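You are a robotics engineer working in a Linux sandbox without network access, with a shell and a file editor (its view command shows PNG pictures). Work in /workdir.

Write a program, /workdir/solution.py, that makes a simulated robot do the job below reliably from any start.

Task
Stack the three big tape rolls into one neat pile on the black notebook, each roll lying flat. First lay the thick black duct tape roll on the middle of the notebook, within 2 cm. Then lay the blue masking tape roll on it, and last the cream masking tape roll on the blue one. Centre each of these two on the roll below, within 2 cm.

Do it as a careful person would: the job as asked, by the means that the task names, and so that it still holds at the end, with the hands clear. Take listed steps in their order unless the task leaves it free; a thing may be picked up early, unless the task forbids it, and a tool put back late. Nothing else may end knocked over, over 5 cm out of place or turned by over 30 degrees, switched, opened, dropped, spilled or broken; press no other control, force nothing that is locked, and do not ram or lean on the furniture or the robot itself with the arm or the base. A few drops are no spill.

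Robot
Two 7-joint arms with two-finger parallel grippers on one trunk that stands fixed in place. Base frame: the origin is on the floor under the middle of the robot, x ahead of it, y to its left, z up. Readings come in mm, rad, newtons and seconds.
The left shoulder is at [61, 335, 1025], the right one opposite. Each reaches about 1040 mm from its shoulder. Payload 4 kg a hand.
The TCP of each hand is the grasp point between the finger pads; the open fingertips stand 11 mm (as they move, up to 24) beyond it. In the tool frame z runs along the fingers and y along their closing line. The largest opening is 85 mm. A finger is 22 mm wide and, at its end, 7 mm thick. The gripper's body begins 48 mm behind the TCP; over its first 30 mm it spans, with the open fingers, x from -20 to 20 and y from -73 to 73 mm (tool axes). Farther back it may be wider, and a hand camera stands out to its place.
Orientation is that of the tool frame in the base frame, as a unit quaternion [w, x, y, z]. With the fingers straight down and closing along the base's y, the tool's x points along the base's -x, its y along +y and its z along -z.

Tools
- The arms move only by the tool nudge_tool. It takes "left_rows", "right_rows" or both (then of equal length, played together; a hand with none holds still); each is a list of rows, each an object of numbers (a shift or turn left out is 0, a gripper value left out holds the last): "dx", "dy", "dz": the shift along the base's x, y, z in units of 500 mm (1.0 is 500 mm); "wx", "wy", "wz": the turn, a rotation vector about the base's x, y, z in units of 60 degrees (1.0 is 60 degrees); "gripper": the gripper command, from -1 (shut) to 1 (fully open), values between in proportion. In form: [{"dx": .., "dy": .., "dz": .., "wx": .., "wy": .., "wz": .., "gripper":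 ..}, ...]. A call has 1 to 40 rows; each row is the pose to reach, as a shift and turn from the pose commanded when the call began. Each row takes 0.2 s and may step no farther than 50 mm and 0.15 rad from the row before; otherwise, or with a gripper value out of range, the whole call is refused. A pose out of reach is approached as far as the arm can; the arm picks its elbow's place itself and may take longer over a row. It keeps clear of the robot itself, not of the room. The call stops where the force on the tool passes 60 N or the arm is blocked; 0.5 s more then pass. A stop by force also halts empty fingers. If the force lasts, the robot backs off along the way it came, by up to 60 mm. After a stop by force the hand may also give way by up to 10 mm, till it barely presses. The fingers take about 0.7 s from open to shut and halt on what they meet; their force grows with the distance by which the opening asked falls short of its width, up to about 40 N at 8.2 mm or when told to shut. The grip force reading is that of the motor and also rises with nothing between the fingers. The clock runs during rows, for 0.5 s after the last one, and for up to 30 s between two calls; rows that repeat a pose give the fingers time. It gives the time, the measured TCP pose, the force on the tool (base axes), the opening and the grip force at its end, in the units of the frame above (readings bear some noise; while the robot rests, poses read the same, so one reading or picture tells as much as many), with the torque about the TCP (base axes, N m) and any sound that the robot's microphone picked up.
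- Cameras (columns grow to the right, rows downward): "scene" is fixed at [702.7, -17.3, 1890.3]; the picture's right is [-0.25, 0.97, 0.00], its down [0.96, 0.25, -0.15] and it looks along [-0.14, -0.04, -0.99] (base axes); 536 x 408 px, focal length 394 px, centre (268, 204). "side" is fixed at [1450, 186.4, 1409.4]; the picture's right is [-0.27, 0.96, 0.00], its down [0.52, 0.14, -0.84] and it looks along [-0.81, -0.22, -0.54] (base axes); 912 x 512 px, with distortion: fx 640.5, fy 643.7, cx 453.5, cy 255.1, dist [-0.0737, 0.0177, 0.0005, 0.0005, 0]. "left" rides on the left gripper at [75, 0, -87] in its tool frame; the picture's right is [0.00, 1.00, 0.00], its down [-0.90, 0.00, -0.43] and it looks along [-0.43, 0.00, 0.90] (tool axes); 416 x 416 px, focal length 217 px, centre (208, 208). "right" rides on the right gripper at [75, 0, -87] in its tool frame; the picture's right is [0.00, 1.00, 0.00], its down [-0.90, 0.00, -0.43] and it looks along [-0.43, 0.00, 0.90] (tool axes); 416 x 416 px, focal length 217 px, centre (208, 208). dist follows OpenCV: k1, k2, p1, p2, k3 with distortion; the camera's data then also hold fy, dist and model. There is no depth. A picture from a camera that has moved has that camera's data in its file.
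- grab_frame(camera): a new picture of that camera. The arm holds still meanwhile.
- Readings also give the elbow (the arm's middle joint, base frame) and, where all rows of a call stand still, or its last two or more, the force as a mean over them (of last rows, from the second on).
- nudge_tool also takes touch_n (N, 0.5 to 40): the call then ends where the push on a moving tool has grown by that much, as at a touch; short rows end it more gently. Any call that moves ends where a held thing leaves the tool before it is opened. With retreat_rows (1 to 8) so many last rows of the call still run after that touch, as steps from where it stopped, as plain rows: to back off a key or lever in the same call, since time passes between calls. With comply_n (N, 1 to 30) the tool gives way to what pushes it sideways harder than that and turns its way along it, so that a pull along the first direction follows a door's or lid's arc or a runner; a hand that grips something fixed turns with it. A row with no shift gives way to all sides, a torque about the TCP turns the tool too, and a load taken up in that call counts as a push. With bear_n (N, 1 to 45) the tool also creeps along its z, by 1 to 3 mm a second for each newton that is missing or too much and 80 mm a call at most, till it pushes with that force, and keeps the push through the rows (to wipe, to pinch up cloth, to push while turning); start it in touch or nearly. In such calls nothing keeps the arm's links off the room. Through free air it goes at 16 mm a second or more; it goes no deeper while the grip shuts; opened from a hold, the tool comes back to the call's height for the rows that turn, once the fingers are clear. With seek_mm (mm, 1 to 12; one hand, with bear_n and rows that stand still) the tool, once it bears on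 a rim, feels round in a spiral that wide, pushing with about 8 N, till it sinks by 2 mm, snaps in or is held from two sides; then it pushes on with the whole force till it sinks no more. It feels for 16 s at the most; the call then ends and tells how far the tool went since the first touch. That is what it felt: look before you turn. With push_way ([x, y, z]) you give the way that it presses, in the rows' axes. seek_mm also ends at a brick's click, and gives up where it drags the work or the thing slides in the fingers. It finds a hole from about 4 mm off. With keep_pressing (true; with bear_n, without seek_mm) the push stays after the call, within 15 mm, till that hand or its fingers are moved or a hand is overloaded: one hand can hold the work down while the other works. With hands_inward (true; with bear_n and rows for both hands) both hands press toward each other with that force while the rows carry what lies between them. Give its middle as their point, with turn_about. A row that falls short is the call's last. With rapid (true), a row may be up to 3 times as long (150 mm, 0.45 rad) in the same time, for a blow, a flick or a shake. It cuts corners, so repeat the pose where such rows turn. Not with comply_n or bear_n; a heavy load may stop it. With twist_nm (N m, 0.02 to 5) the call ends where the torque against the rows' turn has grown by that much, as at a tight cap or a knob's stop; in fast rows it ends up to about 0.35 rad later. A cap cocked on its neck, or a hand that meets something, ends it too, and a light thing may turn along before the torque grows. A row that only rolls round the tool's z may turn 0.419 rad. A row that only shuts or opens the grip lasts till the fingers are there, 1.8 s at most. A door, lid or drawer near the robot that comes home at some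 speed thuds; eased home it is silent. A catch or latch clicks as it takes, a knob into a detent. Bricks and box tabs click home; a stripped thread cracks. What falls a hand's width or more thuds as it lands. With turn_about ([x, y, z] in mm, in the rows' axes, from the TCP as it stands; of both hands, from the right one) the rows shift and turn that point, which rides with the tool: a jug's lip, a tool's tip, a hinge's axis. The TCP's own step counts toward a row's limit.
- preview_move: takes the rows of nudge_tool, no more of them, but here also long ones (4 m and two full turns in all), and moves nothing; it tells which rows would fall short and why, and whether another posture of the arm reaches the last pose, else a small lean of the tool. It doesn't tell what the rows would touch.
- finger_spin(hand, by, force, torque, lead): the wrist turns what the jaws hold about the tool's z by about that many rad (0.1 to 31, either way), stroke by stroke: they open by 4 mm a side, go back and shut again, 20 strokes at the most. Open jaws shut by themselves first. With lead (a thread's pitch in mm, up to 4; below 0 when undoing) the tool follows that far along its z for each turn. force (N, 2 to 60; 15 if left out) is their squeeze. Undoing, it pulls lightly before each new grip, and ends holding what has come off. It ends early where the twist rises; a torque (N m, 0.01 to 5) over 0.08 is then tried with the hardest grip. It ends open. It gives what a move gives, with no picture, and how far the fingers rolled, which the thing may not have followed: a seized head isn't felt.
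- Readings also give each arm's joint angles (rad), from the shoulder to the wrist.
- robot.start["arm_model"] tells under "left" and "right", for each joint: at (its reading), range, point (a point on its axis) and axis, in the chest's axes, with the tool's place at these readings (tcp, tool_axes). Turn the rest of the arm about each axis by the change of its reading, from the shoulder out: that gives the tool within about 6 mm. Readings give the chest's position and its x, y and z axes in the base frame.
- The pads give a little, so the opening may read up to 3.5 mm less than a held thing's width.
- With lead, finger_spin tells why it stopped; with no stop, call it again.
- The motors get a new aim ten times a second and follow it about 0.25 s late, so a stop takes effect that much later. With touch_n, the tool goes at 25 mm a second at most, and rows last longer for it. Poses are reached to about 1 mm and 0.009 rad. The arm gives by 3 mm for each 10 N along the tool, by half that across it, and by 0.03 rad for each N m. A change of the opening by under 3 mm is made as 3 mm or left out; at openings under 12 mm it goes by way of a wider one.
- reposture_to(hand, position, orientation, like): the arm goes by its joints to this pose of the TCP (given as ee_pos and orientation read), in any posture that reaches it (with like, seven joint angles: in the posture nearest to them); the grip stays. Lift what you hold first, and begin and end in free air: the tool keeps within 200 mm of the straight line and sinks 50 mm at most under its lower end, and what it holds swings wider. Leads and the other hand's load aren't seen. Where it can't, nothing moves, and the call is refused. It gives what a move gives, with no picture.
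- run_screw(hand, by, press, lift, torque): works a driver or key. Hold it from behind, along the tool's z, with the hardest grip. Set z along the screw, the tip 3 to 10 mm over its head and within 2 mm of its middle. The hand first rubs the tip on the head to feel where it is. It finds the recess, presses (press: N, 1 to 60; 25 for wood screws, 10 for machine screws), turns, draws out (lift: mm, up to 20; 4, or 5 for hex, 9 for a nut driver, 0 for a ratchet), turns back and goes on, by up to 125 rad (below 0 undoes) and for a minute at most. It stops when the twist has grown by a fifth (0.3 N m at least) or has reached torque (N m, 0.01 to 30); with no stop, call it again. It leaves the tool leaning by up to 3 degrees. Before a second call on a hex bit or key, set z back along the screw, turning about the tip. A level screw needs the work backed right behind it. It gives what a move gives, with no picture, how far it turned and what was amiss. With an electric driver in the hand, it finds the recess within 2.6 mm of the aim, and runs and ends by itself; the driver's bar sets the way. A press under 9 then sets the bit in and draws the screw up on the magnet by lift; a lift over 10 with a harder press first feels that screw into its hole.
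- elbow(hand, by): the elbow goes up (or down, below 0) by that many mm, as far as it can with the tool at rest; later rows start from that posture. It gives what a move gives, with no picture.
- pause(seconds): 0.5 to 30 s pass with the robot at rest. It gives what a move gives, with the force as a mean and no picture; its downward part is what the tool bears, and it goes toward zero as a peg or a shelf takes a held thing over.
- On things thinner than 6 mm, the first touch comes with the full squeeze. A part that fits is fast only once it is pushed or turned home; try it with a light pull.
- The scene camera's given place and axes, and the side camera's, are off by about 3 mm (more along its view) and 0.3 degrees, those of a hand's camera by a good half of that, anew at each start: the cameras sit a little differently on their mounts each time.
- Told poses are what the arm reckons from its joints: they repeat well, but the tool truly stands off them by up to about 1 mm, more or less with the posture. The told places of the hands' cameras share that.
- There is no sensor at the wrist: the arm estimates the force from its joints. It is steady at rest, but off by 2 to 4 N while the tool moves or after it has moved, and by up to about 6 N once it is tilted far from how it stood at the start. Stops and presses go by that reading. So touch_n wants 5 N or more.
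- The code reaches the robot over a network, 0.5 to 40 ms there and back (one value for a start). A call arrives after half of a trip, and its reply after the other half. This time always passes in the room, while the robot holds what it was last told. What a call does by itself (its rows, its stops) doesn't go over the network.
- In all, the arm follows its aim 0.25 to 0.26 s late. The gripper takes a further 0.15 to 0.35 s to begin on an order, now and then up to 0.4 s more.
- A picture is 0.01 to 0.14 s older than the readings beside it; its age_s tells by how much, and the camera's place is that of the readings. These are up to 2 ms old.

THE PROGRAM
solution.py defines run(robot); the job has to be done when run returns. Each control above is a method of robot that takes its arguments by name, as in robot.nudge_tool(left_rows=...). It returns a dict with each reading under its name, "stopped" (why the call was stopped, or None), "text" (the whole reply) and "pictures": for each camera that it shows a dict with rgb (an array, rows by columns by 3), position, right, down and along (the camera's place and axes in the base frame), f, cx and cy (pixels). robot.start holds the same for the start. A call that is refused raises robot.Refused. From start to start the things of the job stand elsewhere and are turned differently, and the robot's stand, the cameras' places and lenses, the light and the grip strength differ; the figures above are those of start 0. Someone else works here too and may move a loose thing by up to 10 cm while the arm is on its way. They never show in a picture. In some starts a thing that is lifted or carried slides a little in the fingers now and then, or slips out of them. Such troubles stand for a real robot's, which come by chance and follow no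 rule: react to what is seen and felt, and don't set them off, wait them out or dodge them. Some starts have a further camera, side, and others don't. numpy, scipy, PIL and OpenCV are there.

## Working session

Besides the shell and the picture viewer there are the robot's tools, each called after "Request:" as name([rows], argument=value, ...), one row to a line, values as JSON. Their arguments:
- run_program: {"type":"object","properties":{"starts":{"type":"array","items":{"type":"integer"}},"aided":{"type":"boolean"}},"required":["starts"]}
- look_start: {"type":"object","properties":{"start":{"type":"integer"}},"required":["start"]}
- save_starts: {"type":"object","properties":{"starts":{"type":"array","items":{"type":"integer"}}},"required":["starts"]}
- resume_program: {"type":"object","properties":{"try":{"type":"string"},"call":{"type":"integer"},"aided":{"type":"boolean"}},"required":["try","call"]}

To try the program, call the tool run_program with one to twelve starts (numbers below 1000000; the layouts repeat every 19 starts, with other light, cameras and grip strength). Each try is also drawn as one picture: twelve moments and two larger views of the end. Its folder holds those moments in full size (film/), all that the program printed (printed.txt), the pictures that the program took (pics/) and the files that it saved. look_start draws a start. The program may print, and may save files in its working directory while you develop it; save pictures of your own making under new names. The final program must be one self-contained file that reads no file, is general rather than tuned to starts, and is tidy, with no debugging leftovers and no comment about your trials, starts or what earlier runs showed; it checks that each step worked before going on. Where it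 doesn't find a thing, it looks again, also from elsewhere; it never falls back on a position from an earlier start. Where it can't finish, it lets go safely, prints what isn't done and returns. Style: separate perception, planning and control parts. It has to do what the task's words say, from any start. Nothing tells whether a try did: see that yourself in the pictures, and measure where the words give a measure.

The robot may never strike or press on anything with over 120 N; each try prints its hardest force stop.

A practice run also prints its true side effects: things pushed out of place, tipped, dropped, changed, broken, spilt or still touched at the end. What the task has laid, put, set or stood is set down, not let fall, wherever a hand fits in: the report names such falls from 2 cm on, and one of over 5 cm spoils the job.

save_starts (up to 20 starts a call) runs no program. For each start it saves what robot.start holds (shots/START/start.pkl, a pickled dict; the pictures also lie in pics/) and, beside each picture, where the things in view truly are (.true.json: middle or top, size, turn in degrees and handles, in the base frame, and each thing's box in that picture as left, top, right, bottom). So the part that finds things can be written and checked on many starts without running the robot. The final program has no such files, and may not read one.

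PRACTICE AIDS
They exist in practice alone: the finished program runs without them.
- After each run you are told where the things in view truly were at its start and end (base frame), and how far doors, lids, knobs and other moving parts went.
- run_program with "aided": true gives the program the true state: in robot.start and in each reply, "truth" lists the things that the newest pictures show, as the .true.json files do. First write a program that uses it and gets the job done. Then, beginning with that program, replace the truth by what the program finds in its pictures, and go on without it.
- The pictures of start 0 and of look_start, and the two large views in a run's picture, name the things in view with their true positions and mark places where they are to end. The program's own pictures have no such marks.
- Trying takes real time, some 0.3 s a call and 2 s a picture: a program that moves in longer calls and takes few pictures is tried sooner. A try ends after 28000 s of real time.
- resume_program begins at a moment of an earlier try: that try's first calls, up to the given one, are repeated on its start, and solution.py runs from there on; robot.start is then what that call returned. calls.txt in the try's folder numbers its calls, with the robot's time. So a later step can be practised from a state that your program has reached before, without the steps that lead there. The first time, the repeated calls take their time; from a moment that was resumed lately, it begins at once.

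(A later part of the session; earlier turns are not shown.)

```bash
    def say(s, *a): print(*a, file=s.f, flush=True)
    def nudge_tool(s, **k):
        rep = s._r.nudge_tool(**k); s.read.update(rep); s.n += 1
        h = 'left' if 'left_rows' in k else 'right'; rows = k[h + '_rows']
        import inspect
        who = '<'.join(f.function for f in inspect.stack()[2:7] if f.function not in ('do', 'run', '<module>', 'move', 'go'))
        s.say(f"#{s.n} {rep['clock']:.1f} {h[0]} n{len(rows)} {who} p{np.round(rep[h + '_ee_pos']).astype(int).tolist()} F{rep[h + '_wrist_force']} w{rep[h + '_gripper_width']} q{np.round(rep[h + '_joint angles'], 1).tolist()}", (rep['stopped'] or '')[:75], *[l for l in rep['text'].splitlines() if not l.startswith(('left', 'right', 'clock', 'chest', 'stopped'))])
        return rep
    def grab_frame(s, camera):
        rep = s._r.grab_frame(camera=camera); s.n += 1
        tr = [t for t in rep.get('truth', []) if t['name'] in ('duct tape', 'notebook', 'masking tape')]
        s.log.append(dict(n=s.n, cam=camera, pic=dict(rep['pictures'][camera]), truth=tr, read={k: v for k, v in s.read.items() if k not in ('pictures', 'truth', 'text', 'arm_model')}))
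        s.say(f"#{s.n} pic {camera}", *[f"T:{t['name'][:4]}{np.round(t['centre']).astype(int).tolist()}t{t['tilt']}" for t in tr])
        return rep
def run(robot):
    spy = _Spy(robot); look = Job.look
    def d(t): return f"{np.round(t.top).astype(int).tolist()}" + (f"t{np.degrees(t.tilt):.0f}" if isinstance(t, Roll) else '') + f"s{t.score:.2f}"
    def look2(self):
        import copy
        before = copy.deepcopy((self.world, self.held, self.tracker.table_readings))
        try:
            v, seen = look(self)
        finally:
            spy.log[-1]['state'] = [{k: (vars(x) if hasattr(x, 'score') else x) for k, x in dict(before[0].things, held=before[1]).items()}, before[0].table, before[0].doubted, before[2]]
        spy.say('     ', *[f"{k}{d(t)}" for k, t in self.world.things.items() if k in seen], f"HELD{d(self.held.in_base(self.hand.pose))} tool{np.round(self.held.top, 1).tolist()}" if self.held else '', f"doubt{self.world.doubted}" if self.world.doubted else '', f"table {self.world.table:.1f}")
        return v, seen
    Job.look = look2
    t = _tm.process_time()
    try:
        _run(spy)
    finally:
        spy.say('cpu', _tm.process_time() - t)
        _pk.dump(spy.log, open('log.pkl', 'wb'))
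E
cat > build.sh <<'E'
#!/bin/bash
cd /workdir
cat src/a_head.py src/b_perc.py src/c_plan.py src/d_ctl.py src/e_job.py > core.py
if [ "$1" = dev ]; then cat core.py src/z_dev.py > solution.py; else cp core.py solution.py; fi
python3 -c "import ast;ast.parse(open('solution.py').read())"
E
chmod +x build.sh
python3 - <<'E'
s=open('/workdir/src/e_job.py').read()
s=s.replace('''        self.world.doubted = {BOOK} |''','''        self.tracker.map_clutter(view)
        self.world.doubted = {BOOK} |''')
open('/workdir/src/e_job.py','w').write(s)
E
./build.sh dev
cat > t_plan.py <<'E'
import time,sys
from common import *
from core import *
from PIL import Image
ims=[]
for i in range(19):
    s=load(i); arms=[Arm(n,s) for n in HANDS]; tr=Tracker(); v=View(s['pictures']['scene']); w=tr.world
    f=tr.survey(v,{BOOK,*ORDER}); tr.map_clutter(v); w.homes=[t.top for t in w.things.values()]
    out=[]; t0=time.time()
    if i in(0,2,7,16,17,9):
        im=ortho(v.picture,(720,0),720,700,2.7)[130:390].copy()
        for p in w.clutter: im[int(np.clip((p[0]-20)/2.7-130,0,259)),int(np.clip((p[1]+700)/2.7,0,518))]=(0,255,0)
        ims.append(im)
    for k in ORDER:
        roll=w.things[k]; goal=w.things[BELOW[k]].top
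        g,direct=choose_grasp(w,arms,roll,goal); tool=g.pose(roll); held=roll.in_tool(tool); del w.things[k]
        cam=tool.to_base([75,0,-87]); pic=dict(rgb=np.zeros((416,416,3)),position=cam,right=tool.axes[:,1],down=tool.axes@[-.903,0,-.429],along=tool.axes@[-.429,0,.903],f=216.7,cx=208,cy=208)
        hv=View(pic).without_fingers(tool,21).without_rolls([roll])
        lo=choose_lookout(w,g,held,tool,hv,w.things[BELOW[k]],0)
        seen=hv.share_seen(tool.to_base(lo.to_local(w.things[BELOW[k]].outline()))); ft=lo.to_base(held.foot)
        hd=np.arctan2(*lo.axes[1::-1,0]); la=choose_laying(w,g,held,goal,hd)
        D=lambda a,p:int(np.degrees(a-g.arm.outward(p)))
        out.append(f"{g.arm.name[0]}{np.degrees(g.lean):.0f} s{g.side} {D(g.heading,roll.top)}/{D(hd,ft)}/{D(np.arctan2(*la.axes[1::-1,0]),goal)} c{crowding(w,tool,k):.1f} see{seen:.2f} x{ft[0]:.0f}{'' if over_table(w,ft) else 'OFF'} h{carry_height(w,k,roll.foot,ft)-w.table:.0f}{'' if direct else 'RELAY'} |")
        w.things[k]=Roll(k,goal+HEIGHT[k]*UP)
    print(i,len(f),f'{w.table:.0f}',*out,f'{time.time()-t0:.1f}s')
Image.fromarray(np.vstack([np.hstack(ims[:3]),np.hstack(ims[3:])])).save('pics/z.png')
E
python3 t_plan.py
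```

```text
0 4 710 r25 s1 0/20/0 c0.0 see0.89 x677 h44 | r25 s-1 0/-10/0 c0.0 see1.00 x677 h44 | l35 s1 0/0/0 c0.0 see1.00 x677 h44 | 5.3s
1 4 710 r25 s1 0/0/0 c0.0 see0.92 x629 h44 | l25 s1 0/-29/-10 c0.0 see1.00 x576 h44 | l25 s1 0/-29/-10 c0.0 see1.00 x576 h44 | 4.6s
2 4 712 r25 s1 0/70/20 c0.0 see0.86 x664 h44 | l25 s1 0/-50/-10 c0.0 see0.92 x630 h44 | l25 s1 0/-50/-10 c0.0 see0.92 x630 h44 | 4.5s
3 4 706 r25 s1 0/59/20 c0.0 see0.69 x771 h44 | l25 s1 0/-40/-10 c0.0 see0.89 x699 h44 | l25 s1 0/-40/-10 c0.0 see0.89 x699 h44 | 4.5s
4 4 714 r30 s1 0/19/0 c0.0 see0.94 x776 h44 | l25 s1 0/-10/0 c0.0 see0.89 x674 h44 | l25 s1 0/-10/0 c0.0 see0.89 x674 h44 | 4.1s
5 4 709 r25 s1 0/40/10 c0.0 see0.69 x763 h44 | l25 s1 0/-29/-10 c0.0 see0.97 x688 h44 | l25 s1 0/-29/-10 c0.0 see0.97 x688 h44 | 5.3s
6 4 715 r25 s1 0/29/10 c0.0 see0.81 x751 h44 | l25 s1 0/-50/-10 c0.0 see0.86 x714 h44 | l25 s1 0/-50/-10 c0.0 see0.86 x714 h44 | 4.6s
7 4 711 r25 s1 0/0/0 c0.0 see0.89 x675 h44 | l25 s1 0/-49/-20 c0.0 see1.00 x645 h44 | l25 s1 0/-29/-10 c0.0 see0.92 x710 h44 | 5.5s
8 4 710 r25 s1 0/20/0 c0.0 see0.69 x616 h44 | l25 s1 0/-20/0 c0.0 see0.89 x616 h44 | l25 s1 0/-20/0 c0.0 see0.89 x616 h44 | 5.2s
9 4 705 r25 s1 0/9/0 c0.0 see0.69 x601 h44 | l25 s1 0/-40/-10 c0.0 see0.94 x639 h44 | l25 s1 0/-40/-10 c0.0 see0.94 x639 h44 | 3.7s
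10 4 711 r25 s1 0/29/9 c0.0 see0.89 x684 h44 | l25 s1 0/-39/-9 c0.0 see0.92 x684 h44 | l25 s1 0/-39/-9 c0.0 see0.92 x684 h44 | 4.5s
11 4 720 r25 s1 0/10/0 c0.0 see0.72 x675 h44 | l25 s1 0/-29/-10 c0.0 see0.97 x675 h44 | l25 s1 0/-29/-10 c0.0 see0.97 x675 h44 | 4.8s
12 4 715 r25 s1 0/20/0 c0.0 see0.83 x701 h44 | r25 s1 0/0/0 c0.0 see1.00 x701 h73 | l30 s1 0/-20/0 c0.0 see1.00 x701 h44 | 4.2s
13 4 708 r25 s1 0/29/9 c0.0 see0.86 x671 h44 | l25 s1 0/-59/-19 c0.0 see0.94 x709 h44 | l25 s1 0/-59/-19 c0.0 see0.94 x709 h44 | 5.2s
14 4 707 l25 s1 0/70/20 c0.0 see0.61 x650 h44 | l25 s1 0/-50/-9 c0.0 see1.00 x650 h44 | l25 s1 0/-50/-9 c0.0 see1.00 x650 h44 | 5.4s
15 4 705 r25 s1 0/59/19 c0.0 see0.89 x708 h44 | r25 s1 0/-70/-20 c0.0 see0.86 x671 h44 | l35 s1 0/-10/0 c0.0 see1.00 x671 h44 | 2.7s
16 4 708 r25 s1 0/40/10 c0.0 see0.61 x814 h44 | l35 s1 0/-40/-10 c0.0 see0.69 x814 h44 | l35 s1 0/-30/0 c0.0 see0.53 x814 h44 | 3.2s
17 4 711 r25 s1 0/29/9 c0.0 see0.67 x703 h44 | l25 s1 0/-50/-10 c0.0 see0.72 x740 h44 | l25 s1 0/-50/-10 c0.0 see0.72 x740 h44 | 4.9s
18 4 708 r25 s1 0/40/10 c0.0 see0.86 x694 h44 | l25 s1 0/-29/-10 c0.0 see0.97 x619 h44 | l25 s1 0/-29/-10 c0.0 see0.97 x619 h44 | 5.2s
```

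View /workdir/pics/z.png

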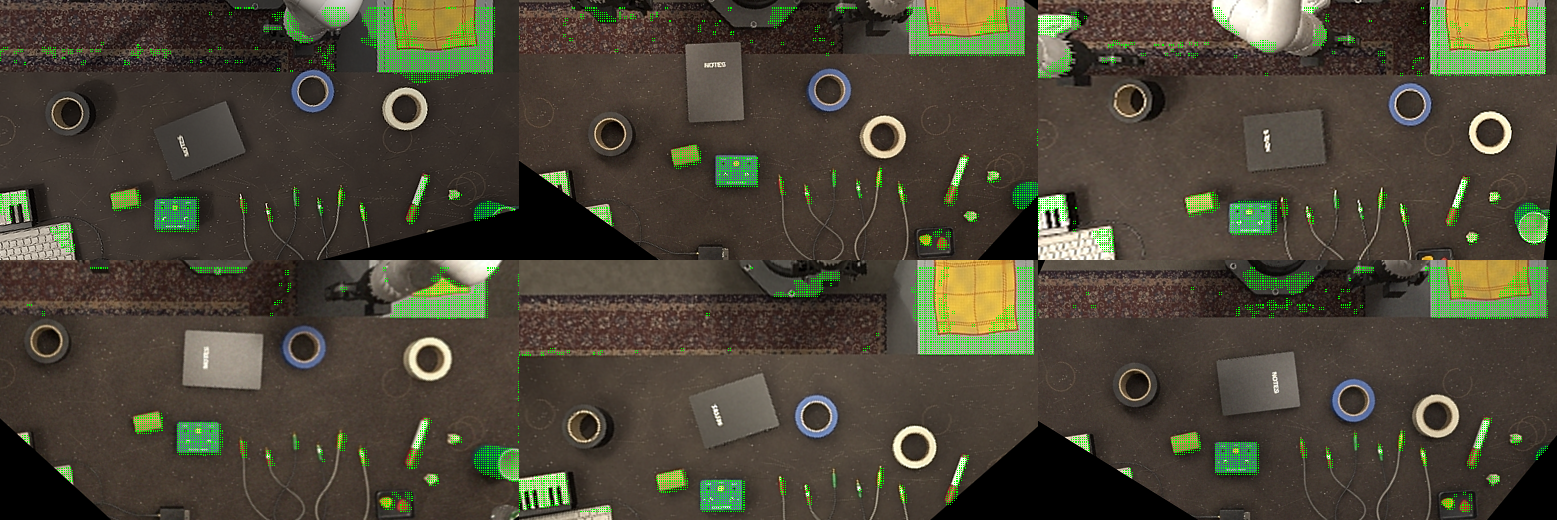

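Request:
run_program(starts=[4,2,16], aided=true)

```text
start 4: the program ran to its end; ended at 128 s after 82 calls; force stops 0; side effects: none; picture: runs/006_start4/film.png
truly, at the start (base frame, mm): duct tape middle [688.0, -330.0, 734.0], turned -96.0 degrees; notebook middle [773.0, 97.0, 716.0], turned -91.0 degrees; masking tape middle [648.0, 330.0, 722.0], turned -76.0 degrees; masking tape middle [736.0, 519.0, 722.0], turned -17.0 degrees; plain spare plug middle [907.0, 323.0, 714.0], turned -96.0 degrees; plain spare plug middle [912.0, 201.0, 714.0], turned -87.0 degrees; banded spare plug middle [939.0, 268.0, 714.0], turned -80.0 degrees
truly, at the end (base frame, mm): duct tape middle [773.0, 95.0, 747.0], turned -55.0 degrees; notebook middle [773.0, 97.0, 716.0], turned -91.0 degrees; masking tape middle [772.0, 92.0, 783.0], turned -92.0 degrees; masking tape middle [771.0, 93.0, 808.0], turned -45.0 degrees; duster middle [372.0, 618.0, 621.0], its own corners [[241.0, 735.0, 621.0], [253.0, 496.0, 622.0], [495.0, 506.0, 621.0], [483.0, 745.0, 623.0]], 100% lying open
truly, parts that move: test button slides from 0 (shut) to 2 (open) mm: -0 at the start, -0 to -0 on the way, -0 at the end; low c piano key turns from 0 (shut) to 4 (open) degrees: -0 at the start, -0 to -0 on the way, -0 at the end; low d piano key turns from 0 (shut) to 4 (open) degrees: -0 at the start, -0 to -0 on the way, -0 at the end; ctrl key slides from 0 (shut) to 2 (open) mm: -0 at the start, -0 to -0 on the way, -0 at the end; low c sharp piano key turns from 0 (shut) to 4 (open) degrees: -0 at the start, -0 to -0 on the way, -0 at the end; fn key slides from 0 (shut) to 2 (open) mm: -0 at the start, -0 to -0 on the way, -0 at the end; low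 e piano key turns from 0 (shut) to 4 (open) degrees: -0 at the start, -0 to -0 on the way, -0 at the end; low d sharp piano key turns from 0 (shut) to 4 (open) degrees: -0 at the start, -0 to -0 on the way, -0 at the end
Trying again: the cream masking tape lies otherwise than planned.
Trying again: the cream masking tape lies otherwise than planned.
The three rolls are piled on the notebook.

start 2: the program ran to its end; ended at 118 s after 72 calls; force stops 0; side effects: none; picture: runs/006_start2/film.png
truly, at the start (base frame, mm): duct tape middle [741.0, -444.0, 734.0], turned 14.0 degrees; notebook middle [599.0, -175.0, 716.0], turned 93.0 degrees; masking tape middle [622.0, 134.0, 722.0], turned -23.0 degrees; masking tape middle [747.0, 280.0, 722.0], turned 0.0 degrees; felt cleaning block middle [796.0, -250.0, 726.0], turned -78.0 degrees; plain spare plug middle [861.0, 151.0, 714.0], turned -87.0 degrees; test button middle [818.0, -115.0, 746.0], slid to -0.0 (shut 0.0, open 2.0); plain spare plug middle [857.0, 273.0, 714.0], turned -96.0 degrees
truly, at the end (base frame, mm): duct tape middle [600.0, -173.0, 747.0], turned 59.0 degrees; notebook middle [599.0, -175.0, 716.0], turned 93.0 degrees; masking tape middle [599.0, -173.0, 783.0], turned -57.0 degrees; masking tape middle [600.0, -171.0, 808.0], turned -52.0 degrees; duster middle [322.0, 568.0, 621.0], its own corners [[191.0, 685.0, 621.0], [203.0, 446.0, 622.0], [445.0, 456.0, 621.0], [433.0, 695.0, 623.0]], 100% lying open
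truly, parts that move: test button slides from 0 (shut) to 2 (open) mm: -0 at the start, -0 to -0 on the way, -0 at the end; low c piano key turns from 0 (shut) to 4 (open) degrees: -0 at the start, -0 to -0 on the way, -0 at the end; low d piano key turns from 0 (shut) to 4 (open) degrees: -0 at the start, -0 to -0 on the way, -0 at the end; ctrl key slides from 0 (shut) to 2 (open) mm: -0 at the start, -0 to -0 on the way, -0 at the end; low c sharp piano key turns from 0 (shut) to 4 (open) degrees: -0 at the start, -0 to -0 on the way, -0 at the end; fn key slides from 0 (shut) to 2 (open) mm: -0 at the start, -0 to -0 on the way, -0 at the end; low e piano key turns from 0 (shut) to 4 (open) degrees: -0 at the start, -0 to -0 on the way, -0 at the end; low d sharp piano key turns from 0 (shut) to 4 (open) degrees: -0 at the start, -0 to -0 on the way, -0 at the end
The three rolls are piled on the notebook.

start 16: the program ran to its end; ended at 117 s after 72 calls; force stops 0; side effects: none; picture: runs/006_start16/film.png
truly, at the start (base frame, mm): duct tape middle [817.0, -505.0, 734.0], turned -23.0 degrees; notebook middle [777.0, -119.0, 716.0], turned -162.0 degrees; masking tape middle [791.0, 103.0, 722.0], turned -167.0 degrees; masking tape middle [874.0, 366.0, 722.0], turned 8.0 degrees
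truly, at the end (base frame, mm): duct tape middle [776.0, -120.0, 747.0], turned 16.0 degrees; notebook middle [777.0, -119.0, 716.0], turned -162.0 degrees; masking tape middle [776.0, -121.0, 783.0], turned 169.0 degrees; masking tape middle [774.0, -123.0, 808.0], turned -28.0 degrees; duster middle [422.0, 568.0, 621.0], its own corners [[291.0, 685.0, 621.0], [303.0, 446.0, 622.0], [545.0, 456.0, 621.0], [533.0, 695.0, 623.0]], 100% lying open
truly, parts that move: test button slides from 0 (shut) to 2 (open) mm: -0 at the start, -0 to -0 on the way, -0 at the end; low c piano key turns from 0 (shut) to 4 (open) degrees: -0 at the start, -0 to -0 on the way, -0 at the end; low d piano key turns from 0 (shut) to 4 (open) degrees: -0 at the start, -0 to -0 on the way, -0 at the end; low c sharp piano key turns from 0 (shut) to 4 (open) degrees: -0 at the start, -0 to -0 on the way, -0 at the end; low e piano key turns from 0 (shut) to 4 (open) degrees: -0 at the start, -0 to -0 on the way, -0 at the end; low d sharp piano key turns from 0 (shut) to 4 (open) degrees: -0 at the start, -0 to -0 on the way, -0 at the end; ctrl key slides from 0 (shut) to 2 (open) mm: -0 at the start, -0 to -0 on the way, -0 at the end; low f piano key turns from 0 (shut) to 4 (open) degrees: -0 at the start, -0 to -0 on the way, -0 at the end
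The three rolls are piled on the notebook.
```

```bash
cd /workdir && ls && wc -l src/*.py && cat src/a_head.py src/b_perc.py
```

```text
aided0.py
build.sh
common.py
core.py
ov.py
pics
prof.py
runs
sheet.py
shots
solution.py
src
start0
t2.py
t_hand.py
t_perc.py
t_plan.py
  140 src/a_head.py
  472 src/b_perc.py
  270 src/c_plan.py
   97 src/d_ctl.py
  324 src/e_job.py
   41 src/z_dev.py
 1344 total
"""Pile the duct tape, the blue and the cream masking tape on the black notebook.

A roll is taken by its wall, one finger inside the core.  The hand leans away
from its shoulder, which lengthens the reach and points its camera down.

Parts: perception (pictures to poses), planning (poses to grips and paths),
control (paths to calls of the robot) and the job, which ties them together.
Lengths are in mm, angles in rad, all in the base frame.
"""
from dataclasses import dataclass, field, replace

import cv2
import numpy as np
from scipy.optimize import least_squares
from scipy.spatial import ConvexHull
from scipy.spatial.transform import Rotation

UP = np.array([0.0, 0.0, 1.0])
HANDS = ("left", "right")

BOOK = "notebook"
ORDER = ("duct", "blue", "cream")
BELOW = dict(zip(ORDER, (BOOK, *ORDER)))
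TITLE = {BOOK: "notebook", "duct": "duct tape", "blue": "blue masking tape", "cream": "cream masking tape"}
RADIUS = {"duct": 57.5, "blue": 56.0, "cream": 56.0}
HEIGHT = {"duct": 48.0, "blue": 25.0, "cream": 25.0}
BORE, CORE = 38.0, 41.0             # inner and outer radius of the cardboard core
COVER = np.array([148.0, 210.0])    # the notebook's cover
BOOK_HEIGHT = 13.0
LEVEL = np.radians(4.5)             # a smaller tilt is not told from lying flat


class Trouble(Exception):
    """The job cannot be carried on."""


class Setback(Trouble):
    """A step has failed, but can be planned anew."""


# ======================================================================
# Geometry
# ======================================================================

def unit(vector):
    return vector / np.linalg.norm(vector)


def bearing(angle):
    """The level unit vector (or vectors) at this angle from the base's x."""
    return np.stack([np.cos(angle), np.sin(angle), np.zeros_like(angle)], axis=-1)


def level_distance(a, b):
    return np.linalg.norm((np.asarray(a) - b)[..., :2], axis=-1)


def upright(axis):
    """The least rotation that takes the vertical to this axis."""
    normal = np.cross(UP, axis)
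    angle = np.arctan2(np.linalg.norm(normal), axis[2])
    return Rotation.from_rotvec(normal / np.sinc(angle / np.pi)).as_matrix()


@dataclass(frozen=True)
class Pose:
    """A place and three axes (the columns of a rotation matrix)."""
    position: np.ndarray
    axes: np.ndarray

    def to_base(self, points):
        return self.position + np.asarray(points) @ self.axes.T

    def to_local(self, points):
        return (np.asarray(points) - self.position) @ self.axes

    def shifted(self, shift):
        return Pose(self.position + shift, self.axes)

    def backed(self, distance):
        """This tool pose drawn back along the fingers."""
        return self.shifted(-distance * self.axes[:, 2])


@dataclass(frozen=True)
class Roll:
    """A roll, given by the middle of its upper face and that face's normal."""
    kind: str
    top: np.ndarray
    axis: np.ndarray = field(default_factory=UP.copy)
    score: float = 0.0

    @property
    def foot(self):
        return self.top - HEIGHT[self.kind] * self.axis

    @property
    def tilt(self):
        return np.arccos(np.clip(self.axis[2], -1.0, 1.0))

    def spokes(self, count):
        """Unit vectors from the axis outward, all round the roll."""
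        return bearing(np.arange(count) * 2 * np.pi / count) @ upright(self.axis).T

    def outline(self):
        return self.top + CORE * self.spokes(36)

    def in_tool(self, tool):
        return replace(self, top=tool.to_local(self.top), axis=self.axis @ tool.axes)

    def in_base(self, tool):
        return replace(self, top=tool.to_base(self.top), axis=tool.axes @ self.axis)


@dataclass(frozen=True)
class Notebook:
    """The notebook, given by the middle of its cover and the way of its short side."""
    top: np.ndarray
    yaw: float
    score: float = 0.0

    @property
    def frame(self):
        return Pose(self.top, Rotation.from_rotvec(self.yaw * UP).as_matrix())

    def outline(self):
        run = np.linspace(-1.0, 1.0, 9)
        square = [(a, b) for edge in (-1.0, 1.0) for t in run for a, b in ((edge, t), (t, edge))]
        return self.frame.to_base(np.pad(np.array(square) * COVER / 2, ((0, 0), (0, 1))))

    def gap(self, points):
        """The level distance of points from the cover; 0 for points over it."""
        beyond = np.abs(self.frame.to_local(points)[..., :2]) - COVER / 2
        return np.linalg.norm(np.maximum(beyond, 0.0), axis=-1)


def fingertip(opening):
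    """How far the fingertips stand beyond the TCP at this opening."""
    return 24.0 - 13.0 * (opening / 85.0) ** 2


# ======================================================================
# Perception
# ======================================================================

def ramp(value, low, high):
    """0 up to low, 1 from high on, linear between."""
    return np.clip((value - low) / (high - low), 0.0, 1.0)


def shades(rgb):
    """Log brightness and blueness of colours; their differences ignore the light."""
    return np.log(rgb.mean(axis=-1) + 8.0), np.log((rgb[..., 2] + 8.0) / (rgb[..., 0] + 8.0))


def plane_grid(frame, half, step):
    """A grid of points in the xy plane of a frame, half[0] by half[1] to each side."""
    xs, ys = (step * np.arange(-round(h / step), round(h / step) + 1) for h in half)
    return frame.position + xs[:, None, None] * frame.axes[:, 0] + ys[None, :, None] * frame.axes[:, 1]


class View:
    """One picture, its camera, and a mask of what is known to be in the way."""

    def __init__(self, picture, mask=None):
        self.picture = picture
        self.rgb = np.asarray(picture["rgb"], np.float32)
        self.eye = np.asarray(picture["position"], float)
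        self.axes = np.array([picture[key] for key in ("right", "down", "along")], float)
        self.mask = np.full(self.rgb.shape[:2], 255, np.uint8) if mask is None else mask

    def project(self, points):
        camera = self.picture
        x, y, depth = np.moveaxis((np.asarray(points) - self.eye) @ self.axes.T, -1, 0)
        depth = np.maximum(depth, 1.0)
        x, y = np.clip(x / depth, -3, 3), np.clip(y / depth, -3, 3)
        if camera.get("dist") is not None:
            k1, k2, p1, p2, k3 = camera["dist"]
            r2 = x * x + y * y
            radial = np.where(r2 < 1.5, 1 + r2 * (k1 + r2 * (k2 + r2 * k3)), 1.0)
            x, y = (x * radial + 2 * p1 * x * y + p2 * (r2 + 2 * x * x),
                    y * radial + 2 * p2 * x * y + p1 * (r2 + 2 * y * y))
        return np.stack([camera["cx"] - 0.5 + camera["f"] * x,
                         camera["cy"] - 0.5 + camera.get("fy", camera["f"]) * y], axis=-1)

    def sample(self, points):
        """Colours at a 2-D array of points, and which of them are in plain view."""
        pixels = self.project(points).astype(np.float32)
        rgb = cv2.remap(self.rgb, pixels, None, cv2.INTER_LINEAR, borderMode=cv2.BORDER_REPLICATE)
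        return rgb, cv2.remap(self.mask, pixels, None, cv2.INTER_LINEAR) > 250

    def pixel_size(self, point):
        return max((point - self.eye) @ self.axes[2], 1.0) / self.picture["f"]

    def usual_shades(self):
        """The median brightness and blueness, which are those of the table."""
        return shades(np.median(self.rgb[::4, ::4][self.mask[::4, ::4] > 0], axis=0))

    def share_seen(self, points):
        return float(self.sample(points[None])[1].mean())

    def raised(self, rise):
        """This view with its camera taken to stand higher by so much."""
        return View({**self.picture, "position": self.eye + rise * UP}, self.mask)

    def _silhouette(self, points):
        shape = np.zeros_like(self.mask)
        hull = cv2.convexHull(np.round(self.project(points)).astype(np.int32))
        return cv2.fillConvexPoly(shape, hull, 255)

    def without_fingers(self, tool, opening):
        """This view of a hand's camera with the hand itself masked."""
        tip, gap = fingertip(opening), opening / 2
        pad = [(x, y, z) for x in (-13, 13) for y in (gap - 2.5, gap + 10) for z in (tip + 2, tip - 42)]
        link = [(x, y, tip - 40) for x in (-14, 14) for y in (gap - 2.5, gap + 27)]
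        link += [(x, y, -62) for x in (-20, 20) for y in (0, 80)]
        mask = self.mask.copy()
        for part in (pad, link):
            for mirror in (1, -1):
                mask &= ~self._silhouette(tool.to_base(np.array(part) * [1, mirror, 1]))
        return View(self.picture, mask)

    def without_rolls(self, rolls):
        """This view with these rolls masked, all but the sight through their cores."""
        mask = self.mask.copy()
        for roll in rolls:
            spokes = roll.spokes(36)
            ends = (roll.top, roll.foot)
            body = self._silhouette(np.vstack([end + (RADIUS[roll.kind] + 2) * spokes for end in ends]))
            upper, lower = (self._silhouette(end + (BORE - 1.5) * spokes) for end in ends)
            mask &= ~body | (upper & lower)
        return View(self.picture, mask)

    def without_notebook(self, book):
        return View(self.picture, self.mask & ~self._silhouette(book.top + 1.15 * (book.outline() - book.top)))


# ---- Rolls ------------------------------------------------------------

PROBES = (33.0, 39.5, 45.0, 52.5, 61.0)     # radii: hole, core, twice tape, outside
RED, BLUE = np.array([1.0, 0.0, 0.0]), np.array([0.0, 0.0, 1.0])
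# Each ring of edges: its steps as (radius, colour that rises outward).
EDGES = {"duct": [((BORE, RED), (CORE, -RED))],
         "blue": [((BORE, RED), (CORE, -RED)), ((RADIUS["blue"], RED - BLUE),)],
         "cream": [((BORE, BLUE), (CORE, BLUE)), ((RADIUS["cream"], -BLUE),)]}


def spoke_evidence(kind, light, blue, usual):
    """How well the shades at the PROBES along a spoke suit this roll, from 0 to 1."""
    usual_light, usual_blue = usual
    tape_blue = np.minimum(blue[2], blue[3])
    not_blue = 1.0 - ramp(tape_blue - usual_blue, 0.4, 0.6)
    if kind == "duct":
        return (ramp(light[1] - np.maximum(light[2], light[3]), 0.15, 0.4)
                * ramp(light[1] - light[0], 0.1, 0.35) * not_blue)
    if kind == "blue":
        return (ramp(tape_blue - blue[0], 0.15, 0.45) * ramp(tape_blue - usual_blue, 0.3, 0.55)
                * (0.75 + 0.25 * ramp(tape_blue - blue[4], 0.1, 0.4)))
    tape_light = np.minimum(light[2], light[3])
    return (ramp(tape_light - light[0], 0.08, 0.3) * ramp(tape_light - usual_light, 0.4, 0.7)
            * (0.75 + 0.25 * ramp(tape_light - light[4], 0.1, 0.4)) * not_blue)


def ring_guess(view, kind, frame, half, least_seen):
    """The likeliest place of a roll's upper face in a patch of a plane."""
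    step, count = 2.0, 24
    border = round(PROBES[-1] / step) + 1
    grid = plane_grid(frame, np.add(half, border * step), step)
    rgb, seen = view.sample(grid)
    light, blue = shades(rgb)
    brightest = cv2.dilate(light, cv2.getStructuringElement(cv2.MORPH_CROSS, (3, 3)))
    lights = (light, brightest, light, light, light)
    rows, columns = (size - 2 * border for size in seen.shape)
    usual = view.usual_shades()
    total, number = np.zeros((2, rows, columns), np.float32)
    for spoke in bearing(np.arange(count) * 2 * np.pi / count):
        corners = border + np.round(np.outer(PROBES, spoke[:2]) / step).astype(int)
        cuts = [np.s_[i:i + rows, j:j + columns] for i, j in corners]
        valid = seen[cuts[0]] & seen[cuts[1]] & seen[cuts[3]]
        total += valid * spoke_evidence(kind, [image[cut] for image, cut in zip(lights, cuts)],
                                        [blue[cut] for cut in cuts], usual)
        number += valid
    score = cv2.blur(total / (np.maximum(number, least_seen * count) + 1), (2, 2), anchor=(0, 0))
    i, j = np.unravel_index(np.argmax(score), score.shape)
    return Roll(kind, grid[border + i, border + j], frame.axes[:, 2], float(score[i, j]))


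def edge_rays(view, roll, span):
    """Sight lines to the roll's round edges, sought within span of where they are due.

    Gives the rays, the radius of each and the number of places that were searched.
    """
    spokes = roll.spokes(72)
    pixel = view.pixel_size(roll.top)
    step, reach = max(0.25, pixel / 4), max(0.7, 0.6 * pixel)
    offsets = np.arange(-span, span + step, step)
    rays, radii, searched = [], [], 0
    for ring in EDGES[roll.kind]:
        radius = np.mean([r for r, _ in ring])
        response, valid = 0.0, True
        for r, colour in ring:
            for sign in (1, -1):
                rgb, seen = view.sample(roll.top + spokes[:, None] * (r + offsets + sign * reach)[:, None])
                response = response + sign * (rgb @ colour) / len(ring)
                valid = valid & seen.all(axis=1)
        if radius > CORE:
            sight = roll.top + radius * spokes - view.eye
            valid &= np.sum(sight * spokes, axis=1) > -0.1 * np.linalg.norm(sight, axis=1)
        searched += valid.sum()
        peak = np.argmax(response, axis=1)
        rows = np.flatnonzero(valid & (peak > 0) & (peak < len(offsets) - 1) & (response.max(axis=1) > 8))
        before, at, after = (response[rows, peak[rows] + k] for k in (-1, 0, 1))
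        found = radius + offsets[peak[rows]] + step * 0.5 * (after - before) / (2 * at - before - after + 1e-6)
        rays.append(roll.top + spokes[rows] * found[:, None] - view.eye)
        radii.append(np.full(len(rows), radius))
    return np.vstack(rays), np.concatenate(radii), searched


def radial_misses(view, roll, rays, radii):
    """By how many pixels the rays miss their circles on the roll's upper face."""
    hits = view.eye + rays * (((roll.top - view.eye) @ roll.axis) / (rays @ roll.axis))[:, None]
    return (np.linalg.norm(hits - roll.top, axis=1) - radii) / max(view.pixel_size(roll.top), 0.7)


def fit_roll(view, guess, tilt_slack):
    """The pose near the guess that best suits the edges in the view, or None."""
    plane = upright(guess.axis)

    def posed(x):
        return replace(guess, top=guess.top + x[:3], axis=unit(plane @ [x[3], x[4], 1.0]))

    def misfit(x):
        misses = radial_misses(view, posed(x), rays, radii)
        robust = np.sign(misses) * np.sqrt(np.log1p((misses / 0.5) ** 2))
        return np.concatenate([robust, [x[2] / 40.0], x[3:] / tilt_slack])

    state = np.zeros(5)
    for span in (5.0, 3.0, 2.0):
        rays, radii, searched = edge_rays(view, posed(state), max(span, 1.2 * view.pixel_size(guess.top)))
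        if len(radii) < 16:
            return None
        state = least_squares(misfit, state, x_scale=[1, 1, 3, 0.05, 0.05], max_nfev=25).x
    roll = posed(state)
    on_edge = np.sum(np.abs(radial_misses(view, roll, rays, radii)) < 0.8) / (searched + 1)
    rgb, seen = view.sample(roll.top + np.array(PROBES)[:, None, None] * roll.spokes(48))
    evidence = spoke_evidence(roll.kind, *shades(rgb), view.usual_shades())[seen[0] & seen[1] & seen[3]]
    return replace(roll, score=float(min(on_edge, evidence.sum() / (len(evidence) + 1))))


def wall_on_due_side(view, roll):
    """Whether the core's brown inner wall shows on the side where this pose puts it."""
    spokes = roll.spokes(48)
    rgb, seen = view.sample((roll.top + (BORE - 4) * spokes)[None])
    facing, blue = (spokes @ (roll.top - view.eye))[seen[0]], shades(rgb[seen])[1]
    return np.sum((facing - facing.mean()) * blue) < 0


def other_tilt(view, roll):
    """The second pose in which a circle looks the same."""
    sight = unit(roll.top - view.eye)
    return replace(roll, axis=2 * (roll.axis @ sight) * sight - roll.axis)


def height_ladder(view, low, high):
    """Heights from low up to high, so close that a roll's size in the picture hardly differs."""
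    depths = np.maximum(view.eye[2] - np.array([low, high]), 70.0)
    return view.eye[2] - np.geomspace(*depths, 1 + int(np.ceil(np.log(depths[0] / depths[1]) / 0.07)))


def find_roll(view, kind, centre, half, planes, tilt_slack, least_seen=0.45):
    """The best match for a roll whose upper face lies within half of centre, about in one of
    these planes (height, normal); None where the view shows none."""
    guesses = [ring_guess(view, kind, Pose(np.array([*centre[:2], z]), upright(axis)),
                          np.broadcast_to(half, 2), least_seen) for z, axis in planes]
    guesses = sorted((g for g in guesses if g.score > 0.3), key=lambda g: -g.score)
    fits = [fit_roll(view, guess, tilt_slack) for guess in guesses[:3]]
    best = max((fit for fit in fits if fit), key=lambda fit: fit.score, default=None)
    if best and best.tilt > LEVEL and not wall_on_due_side(view, best):
        other = fit_roll(view, other_tilt(view, best), tilt_slack)
        if other and other.score > best.score - 0.1 and wall_on_due_side(view, other):
            best = other
    return best if best and best.score > 0.5 else None


def leaning_planes(kind, table):
    """Planes of the upper face of a roll that lies with one side on something else."""
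    return [(table + RADIUS[kind] * np.sin(tilt) + HEIGHT[kind] * np.cos(tilt) + lift,
             np.cos(tilt) * UP + np.sin(tilt) * way)
            for tilt in np.radians([18, 33, 46, 58]) for lift in (0.0, 15.0)
            for way in bearing(np.arange(12) * np.pi / 6)]


# ---- The notebook -----------------------------------------------------

def cover_scores(view, frame, radius, step):
    """How well each place of a patch suits the cover's middle, its sides along the frame's axes.

    The cover is greyer than the table all round, and each side is a straight edge.
    A side that is out of sight counts as weak evidence.
    """
    inset = max(1, round(max(2.0, 1.2 * view.pixel_size(frame.position)) / step))
    sides = np.round(COVER / 2 / step).astype(int)
    border = sides + 3 * inset + 1
    grid = plane_grid(frame, radius + border * step, step)
    rgb, seen = view.sample(grid)
    rows, columns = np.array(seen.shape) - 2 * border
    cover_blue = view.usual_shades()[1] + 0.15
    run, scores = round(16 / step) | 1, []
    for axis in (0, 1):
        light, blue = shades(cv2.blur(rgb, (run, inset | 1) if axis == 0 else (inset | 1, run)))
        length = (2 * sides[1 - axis] - run) | 1
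        window = (length, 1) if axis == 0 else (1, length)
        for sign in (1, -1):
            def outward(image, insets):
                return np.roll(image, -sign * insets * inset, axis)
            greyer = outward(blue, -2) - outward(blue, 2)
            sharp = np.abs(outward(light, -1) - outward(light, 1)) + 2 * (outward(blue, -1) - outward(blue, 1))
            grey = 1.0 - ramp(np.abs(outward(blue, -2) - cover_blue), 0.3, 0.45)
            valid = (outward(seen, -2) & outward(seen, 2)).astype(np.float32)
            evidence = valid * grey * (ramp(greyer, 0.0, 0.12) + np.tanh(np.maximum(sharp, 0) / 0.4)) / 2
            i, j = border + sign * sides * (np.arange(2) == axis)
            total, weight = (cv2.blur(image, window)[i:i + rows, j:j + columns] for image in (evidence, valid))
            scores.append((total + 0.03) / (weight + 0.12))
    score = 0.6 * np.mean(scores, axis=0) + 0.4 * np.min(scores, axis=0)
    return grid[border[0]:border[0] + rows, border[1]:border[1] + columns], score


def best_cover(view, centre, radius, yaws, step):
    best = Notebook(centre, 0.0)
    for yaw in yaws:
        grid, score = cover_scores(view, Notebook(centre, yaw).frame, radius, step)
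        i, j = np.unravel_index(np.argmax(score), score.shape)
        if score[i, j] > best.score:
            best = Notebook(grid[i, j], yaw, float(score[i, j]))
    return best


def find_notebook(view, centre, radius):
    """The notebook whose cover's middle lies within radius of centre, at its height; or None."""
    rough = best_cover(view, centre, radius, np.radians(np.arange(0, 180, 4)), 3.0)
    book = best_cover(view, rough.top, 8.0, rough.yaw + np.radians(np.arange(-3, 3.5)), 1.0)
    return book if book.score > 0.55 else None


def find_clutter(view, centre, half):
    """Places at the height of centre where something other than the bare table shows."""
    grid = plane_grid(Pose(centre, np.eye(3)), half, 5.0)
    rgb, seen = view.sample(grid)
    light, blue = shades(rgb)
    bare_light, bare_blue = shades(cv2.medianBlur(rgb.astype(np.uint8), 41).astype(np.float32))
    odd = seen & ((light - bare_light > 0.45) | (np.abs(blue - bare_blue) > 0.2))
    return grid[cv2.morphologyEx(odd.astype(np.uint8), cv2.MORPH_OPEN, np.ones((2, 2))) > 0]


# ---- What is known of the table ----------------------------------------

WORKSPACE = np.array([720.0, 0.0]), np.array([330.0, 820.0])    # middle and half extent
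TABLE_RANGE = (520.0, 920.0)
SURE = 0.72             # a roll's score that rules out a chance match
MOVED = 140.0           # how far from its last place a thing is sought in a close view


@dataclass
class World:
    """Where the things are believed to be."""
    table: float = None
    things: dict = field(default_factory=dict)      # name -> Roll or Notebook, not what is held
    doubted: set = field(default_factory=set)       # things to be looked for before they are used
    homes: list = field(default_factory=list)       # where things first lay: surely on the table
    clutter: np.ndarray = field(default_factory=lambda: np.zeros((0, 3)))

    def rolls(self):
        """The rolls, uppermost first."""
        return sorted((self.things[k] for k in ORDER if k in self.things), key=lambda r: -r.top[2])

    def covering(self, roll):
        """The rolls that lie over this one, wholly or in part."""
        return [other for other in self.rolls() if other.foot[2] > roll.foot[2] + 5
                and level_distance(other.foot, roll.top) < RADIUS[roll.kind] + RADIUS[other.kind] - 5]


class Tracker:
    """Keeps a World up to date from pictures."""

    def __init__(self):
        self.world = World()
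        self.table_readings = {}

    def corrected(self, view, camera):
        """The view, freed of the error in height that this hand's camera has shown."""
        return view.raised(self.world.table - self.table_readings.get(camera, self.world.table))

    def survey(self, view, names):
        """Seek these things in a wide view, note their rough places, and tell which were found."""
        world, (centre, half) = self.world, WORKSPACE
        low, high = TABLE_RANGE if world.table is None else (world.table, world.table + 90)
        rolls = {}
        for kind in (k for k in ORDER if k in names):
            planes = [(z, UP) for z in height_ladder(view, low + HEIGHT[kind], high + HEIGHT[kind])]
            rolls[kind] = find_roll(view, kind, centre, half, planes, 0.02)
        rolls = {kind: roll for kind, roll in rolls.items() if roll}
        if world.table is None:
            feet = [roll.foot[2] for roll in rolls.values() if roll.score > SURE]
            if not feet:
                return set()
            world.table = self.table_readings["wide"] = float(np.mean(feet))
        found = {kind: self._laid_down(view, roll) for kind, roll in rolls.items()}
        if BOOK in names:
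            found[BOOK] = find_notebook(view.without_rolls(world.rolls()),
                                        np.array([*centre, world.table + BOOK_HEIGHT]), 0.7 * half[1])
        found = {name: thing for name, thing in found.items() if thing}
        world.things.update(found)
        return set(found)

    def _laid_down(self, view, roll):
        """A distant roll's height is vague: one about as low as the table lies on it."""
        top = self.world.table + HEIGHT[roll.kind]
        if roll.top[2] > top + 30:
            return roll
        sight = roll.top - view.eye
        return replace(roll, top=view.eye + sight * (top - view.eye[2]) / sight[2], axis=UP)

    def map_clutter(self, view):
        world, (centre, half) = self.world, WORKSPACE
        rolls = [replace(roll, top=roll.top + shift) for roll in world.rolls()
                 for shift in 8 * bearing(np.arange(4) * np.pi / 2)]
        points = find_clutter(view.without_rolls(rolls).without_notebook(world.things[BOOK]),
                              np.array([*centre, world.table + 10]), half)
        for roll in world.rolls():
            points = points[level_distance(points, roll.top) > RADIUS[roll.kind]]
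        world.clutter = points

    def read_table(self, camera, kind):
        """Take a first close look at a roll on the bare table as this camera's reading of its height.

        Each camera sits a little off; the mean of their readings is better than any one.
        """
        world, roll = self.world, self.world.things[kind]
        if (camera not in self.table_readings and roll.tilt < LEVEL and abs(roll.foot[2] - world.table) < 22
                and world.things[BOOK].gap(roll.top) > RADIUS[kind] - 5 and not world.covering(roll)):
            self.table_readings[camera] = roll.foot[2]
            weights = [0.3 if name == "wide" else 1.0 for name in self.table_readings]
            world.table = float(np.average(list(self.table_readings.values()), weights=weights))
            return True
        return False

    def update(self, view):
        """Follow the things near a close view; tell which of them were seen."""
        world, seen = self.world, set()
        before = World(world.table, dict(world.things))
        for old in before.rolls():
            if level_distance(old.top, view.eye) > 2 * MOVED:
                continue
            carriers = [c for c in before.covering(old) if c.kind not in world.doubted and c.tilt < LEVEL
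                        and level_distance(c.foot, old.top) < BORE
                        and abs(world.things[c.kind].top[2] - c.top[2]) < 6]
            roll = self._follow_roll(view, old, covered=bool(carriers))
            if roll:
                seen.add(old.kind)
                world.doubted.discard(old.kind)
            elif carriers:
                shift = (world.things[carriers[-1].kind].top - carriers[-1].top) * [1, 1, 0]
                roll = replace(old, top=old.top + shift)
                world.doubted.discard(old.kind)
            elif view.share_seen(old.outline()) > 0.7:
                world.doubted.add(old.kind)
                continue
            world.things[old.kind] = roll or old
            view = view.without_rolls([roll or old])
        if BOOK in world.things and self._follow_notebook(view):
            seen.add(BOOK)
        return seen

    def _follow_roll(self, view, old, covered):
        """Seek a roll as it lay, then at any height, then leaning; a covered one only as it lay."""
        def seek(planes):
            roll = find_roll(view, old.kind, old.top, MOVED, planes, 0.1, 0.3 if covered else 0.45)
            enough = roll and view.share_seen(roll.outline()) > (0.25 if covered else 0.4)
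            return roll if enough and roll.score > SURE else None

        roll = seek([(old.top[2], old.axis)])
        if not roll and not covered and view.share_seen(old.outline()) > 0.3:
            lowest = self.world.table + HEIGHT[old.kind]
            roll = (seek([(z, UP) for z in height_ladder(view, lowest - 20, lowest + 90)])
                    or seek(leaning_planes(old.kind, self.world.table)))
        if roll and covered:
            return replace(old, top=np.array([*roll.top[:2], old.top[2]]))
        return replace(roll, axis=UP) if roll and roll.tilt < LEVEL else roll

    def _follow_notebook(self, view):
        world, old = self.world, self.world.things[BOOK]
        if level_distance(old.top, view.eye) > 2 * MOVED:
            return False
        book = find_notebook(view, np.array([*old.top[:2], world.table + BOOK_HEIGHT]), MOVED)
        if book:
            world.things[BOOK] = book
            world.doubted.discard(BOOK)
        elif view.share_seen(old.outline()) > 0.85:
            world.doubted.add(BOOK)
        return book is not None

    @staticmethod
    def find_held(view, expected):
        """The roll in the hand, sought about where it is due; or None."""
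        guesses = [replace(expected, top=expected.top - sag * UP) for sag in (0.0, 8.0, 16.0)]
        roll = fit_roll(view, expected, 0.1)
        if not roll or roll.score < SURE:
            planes = [(guess.top[2], unit(guess.axis + tilt * way)) for guess in guesses
                      for tilt in (0.15, 0.4) for way in bearing(np.arange(8) * np.pi / 4)]
            roll = find_roll(view, expected.kind, expected.top, 30.0, planes, 0.1, 0.3)
        return roll
```

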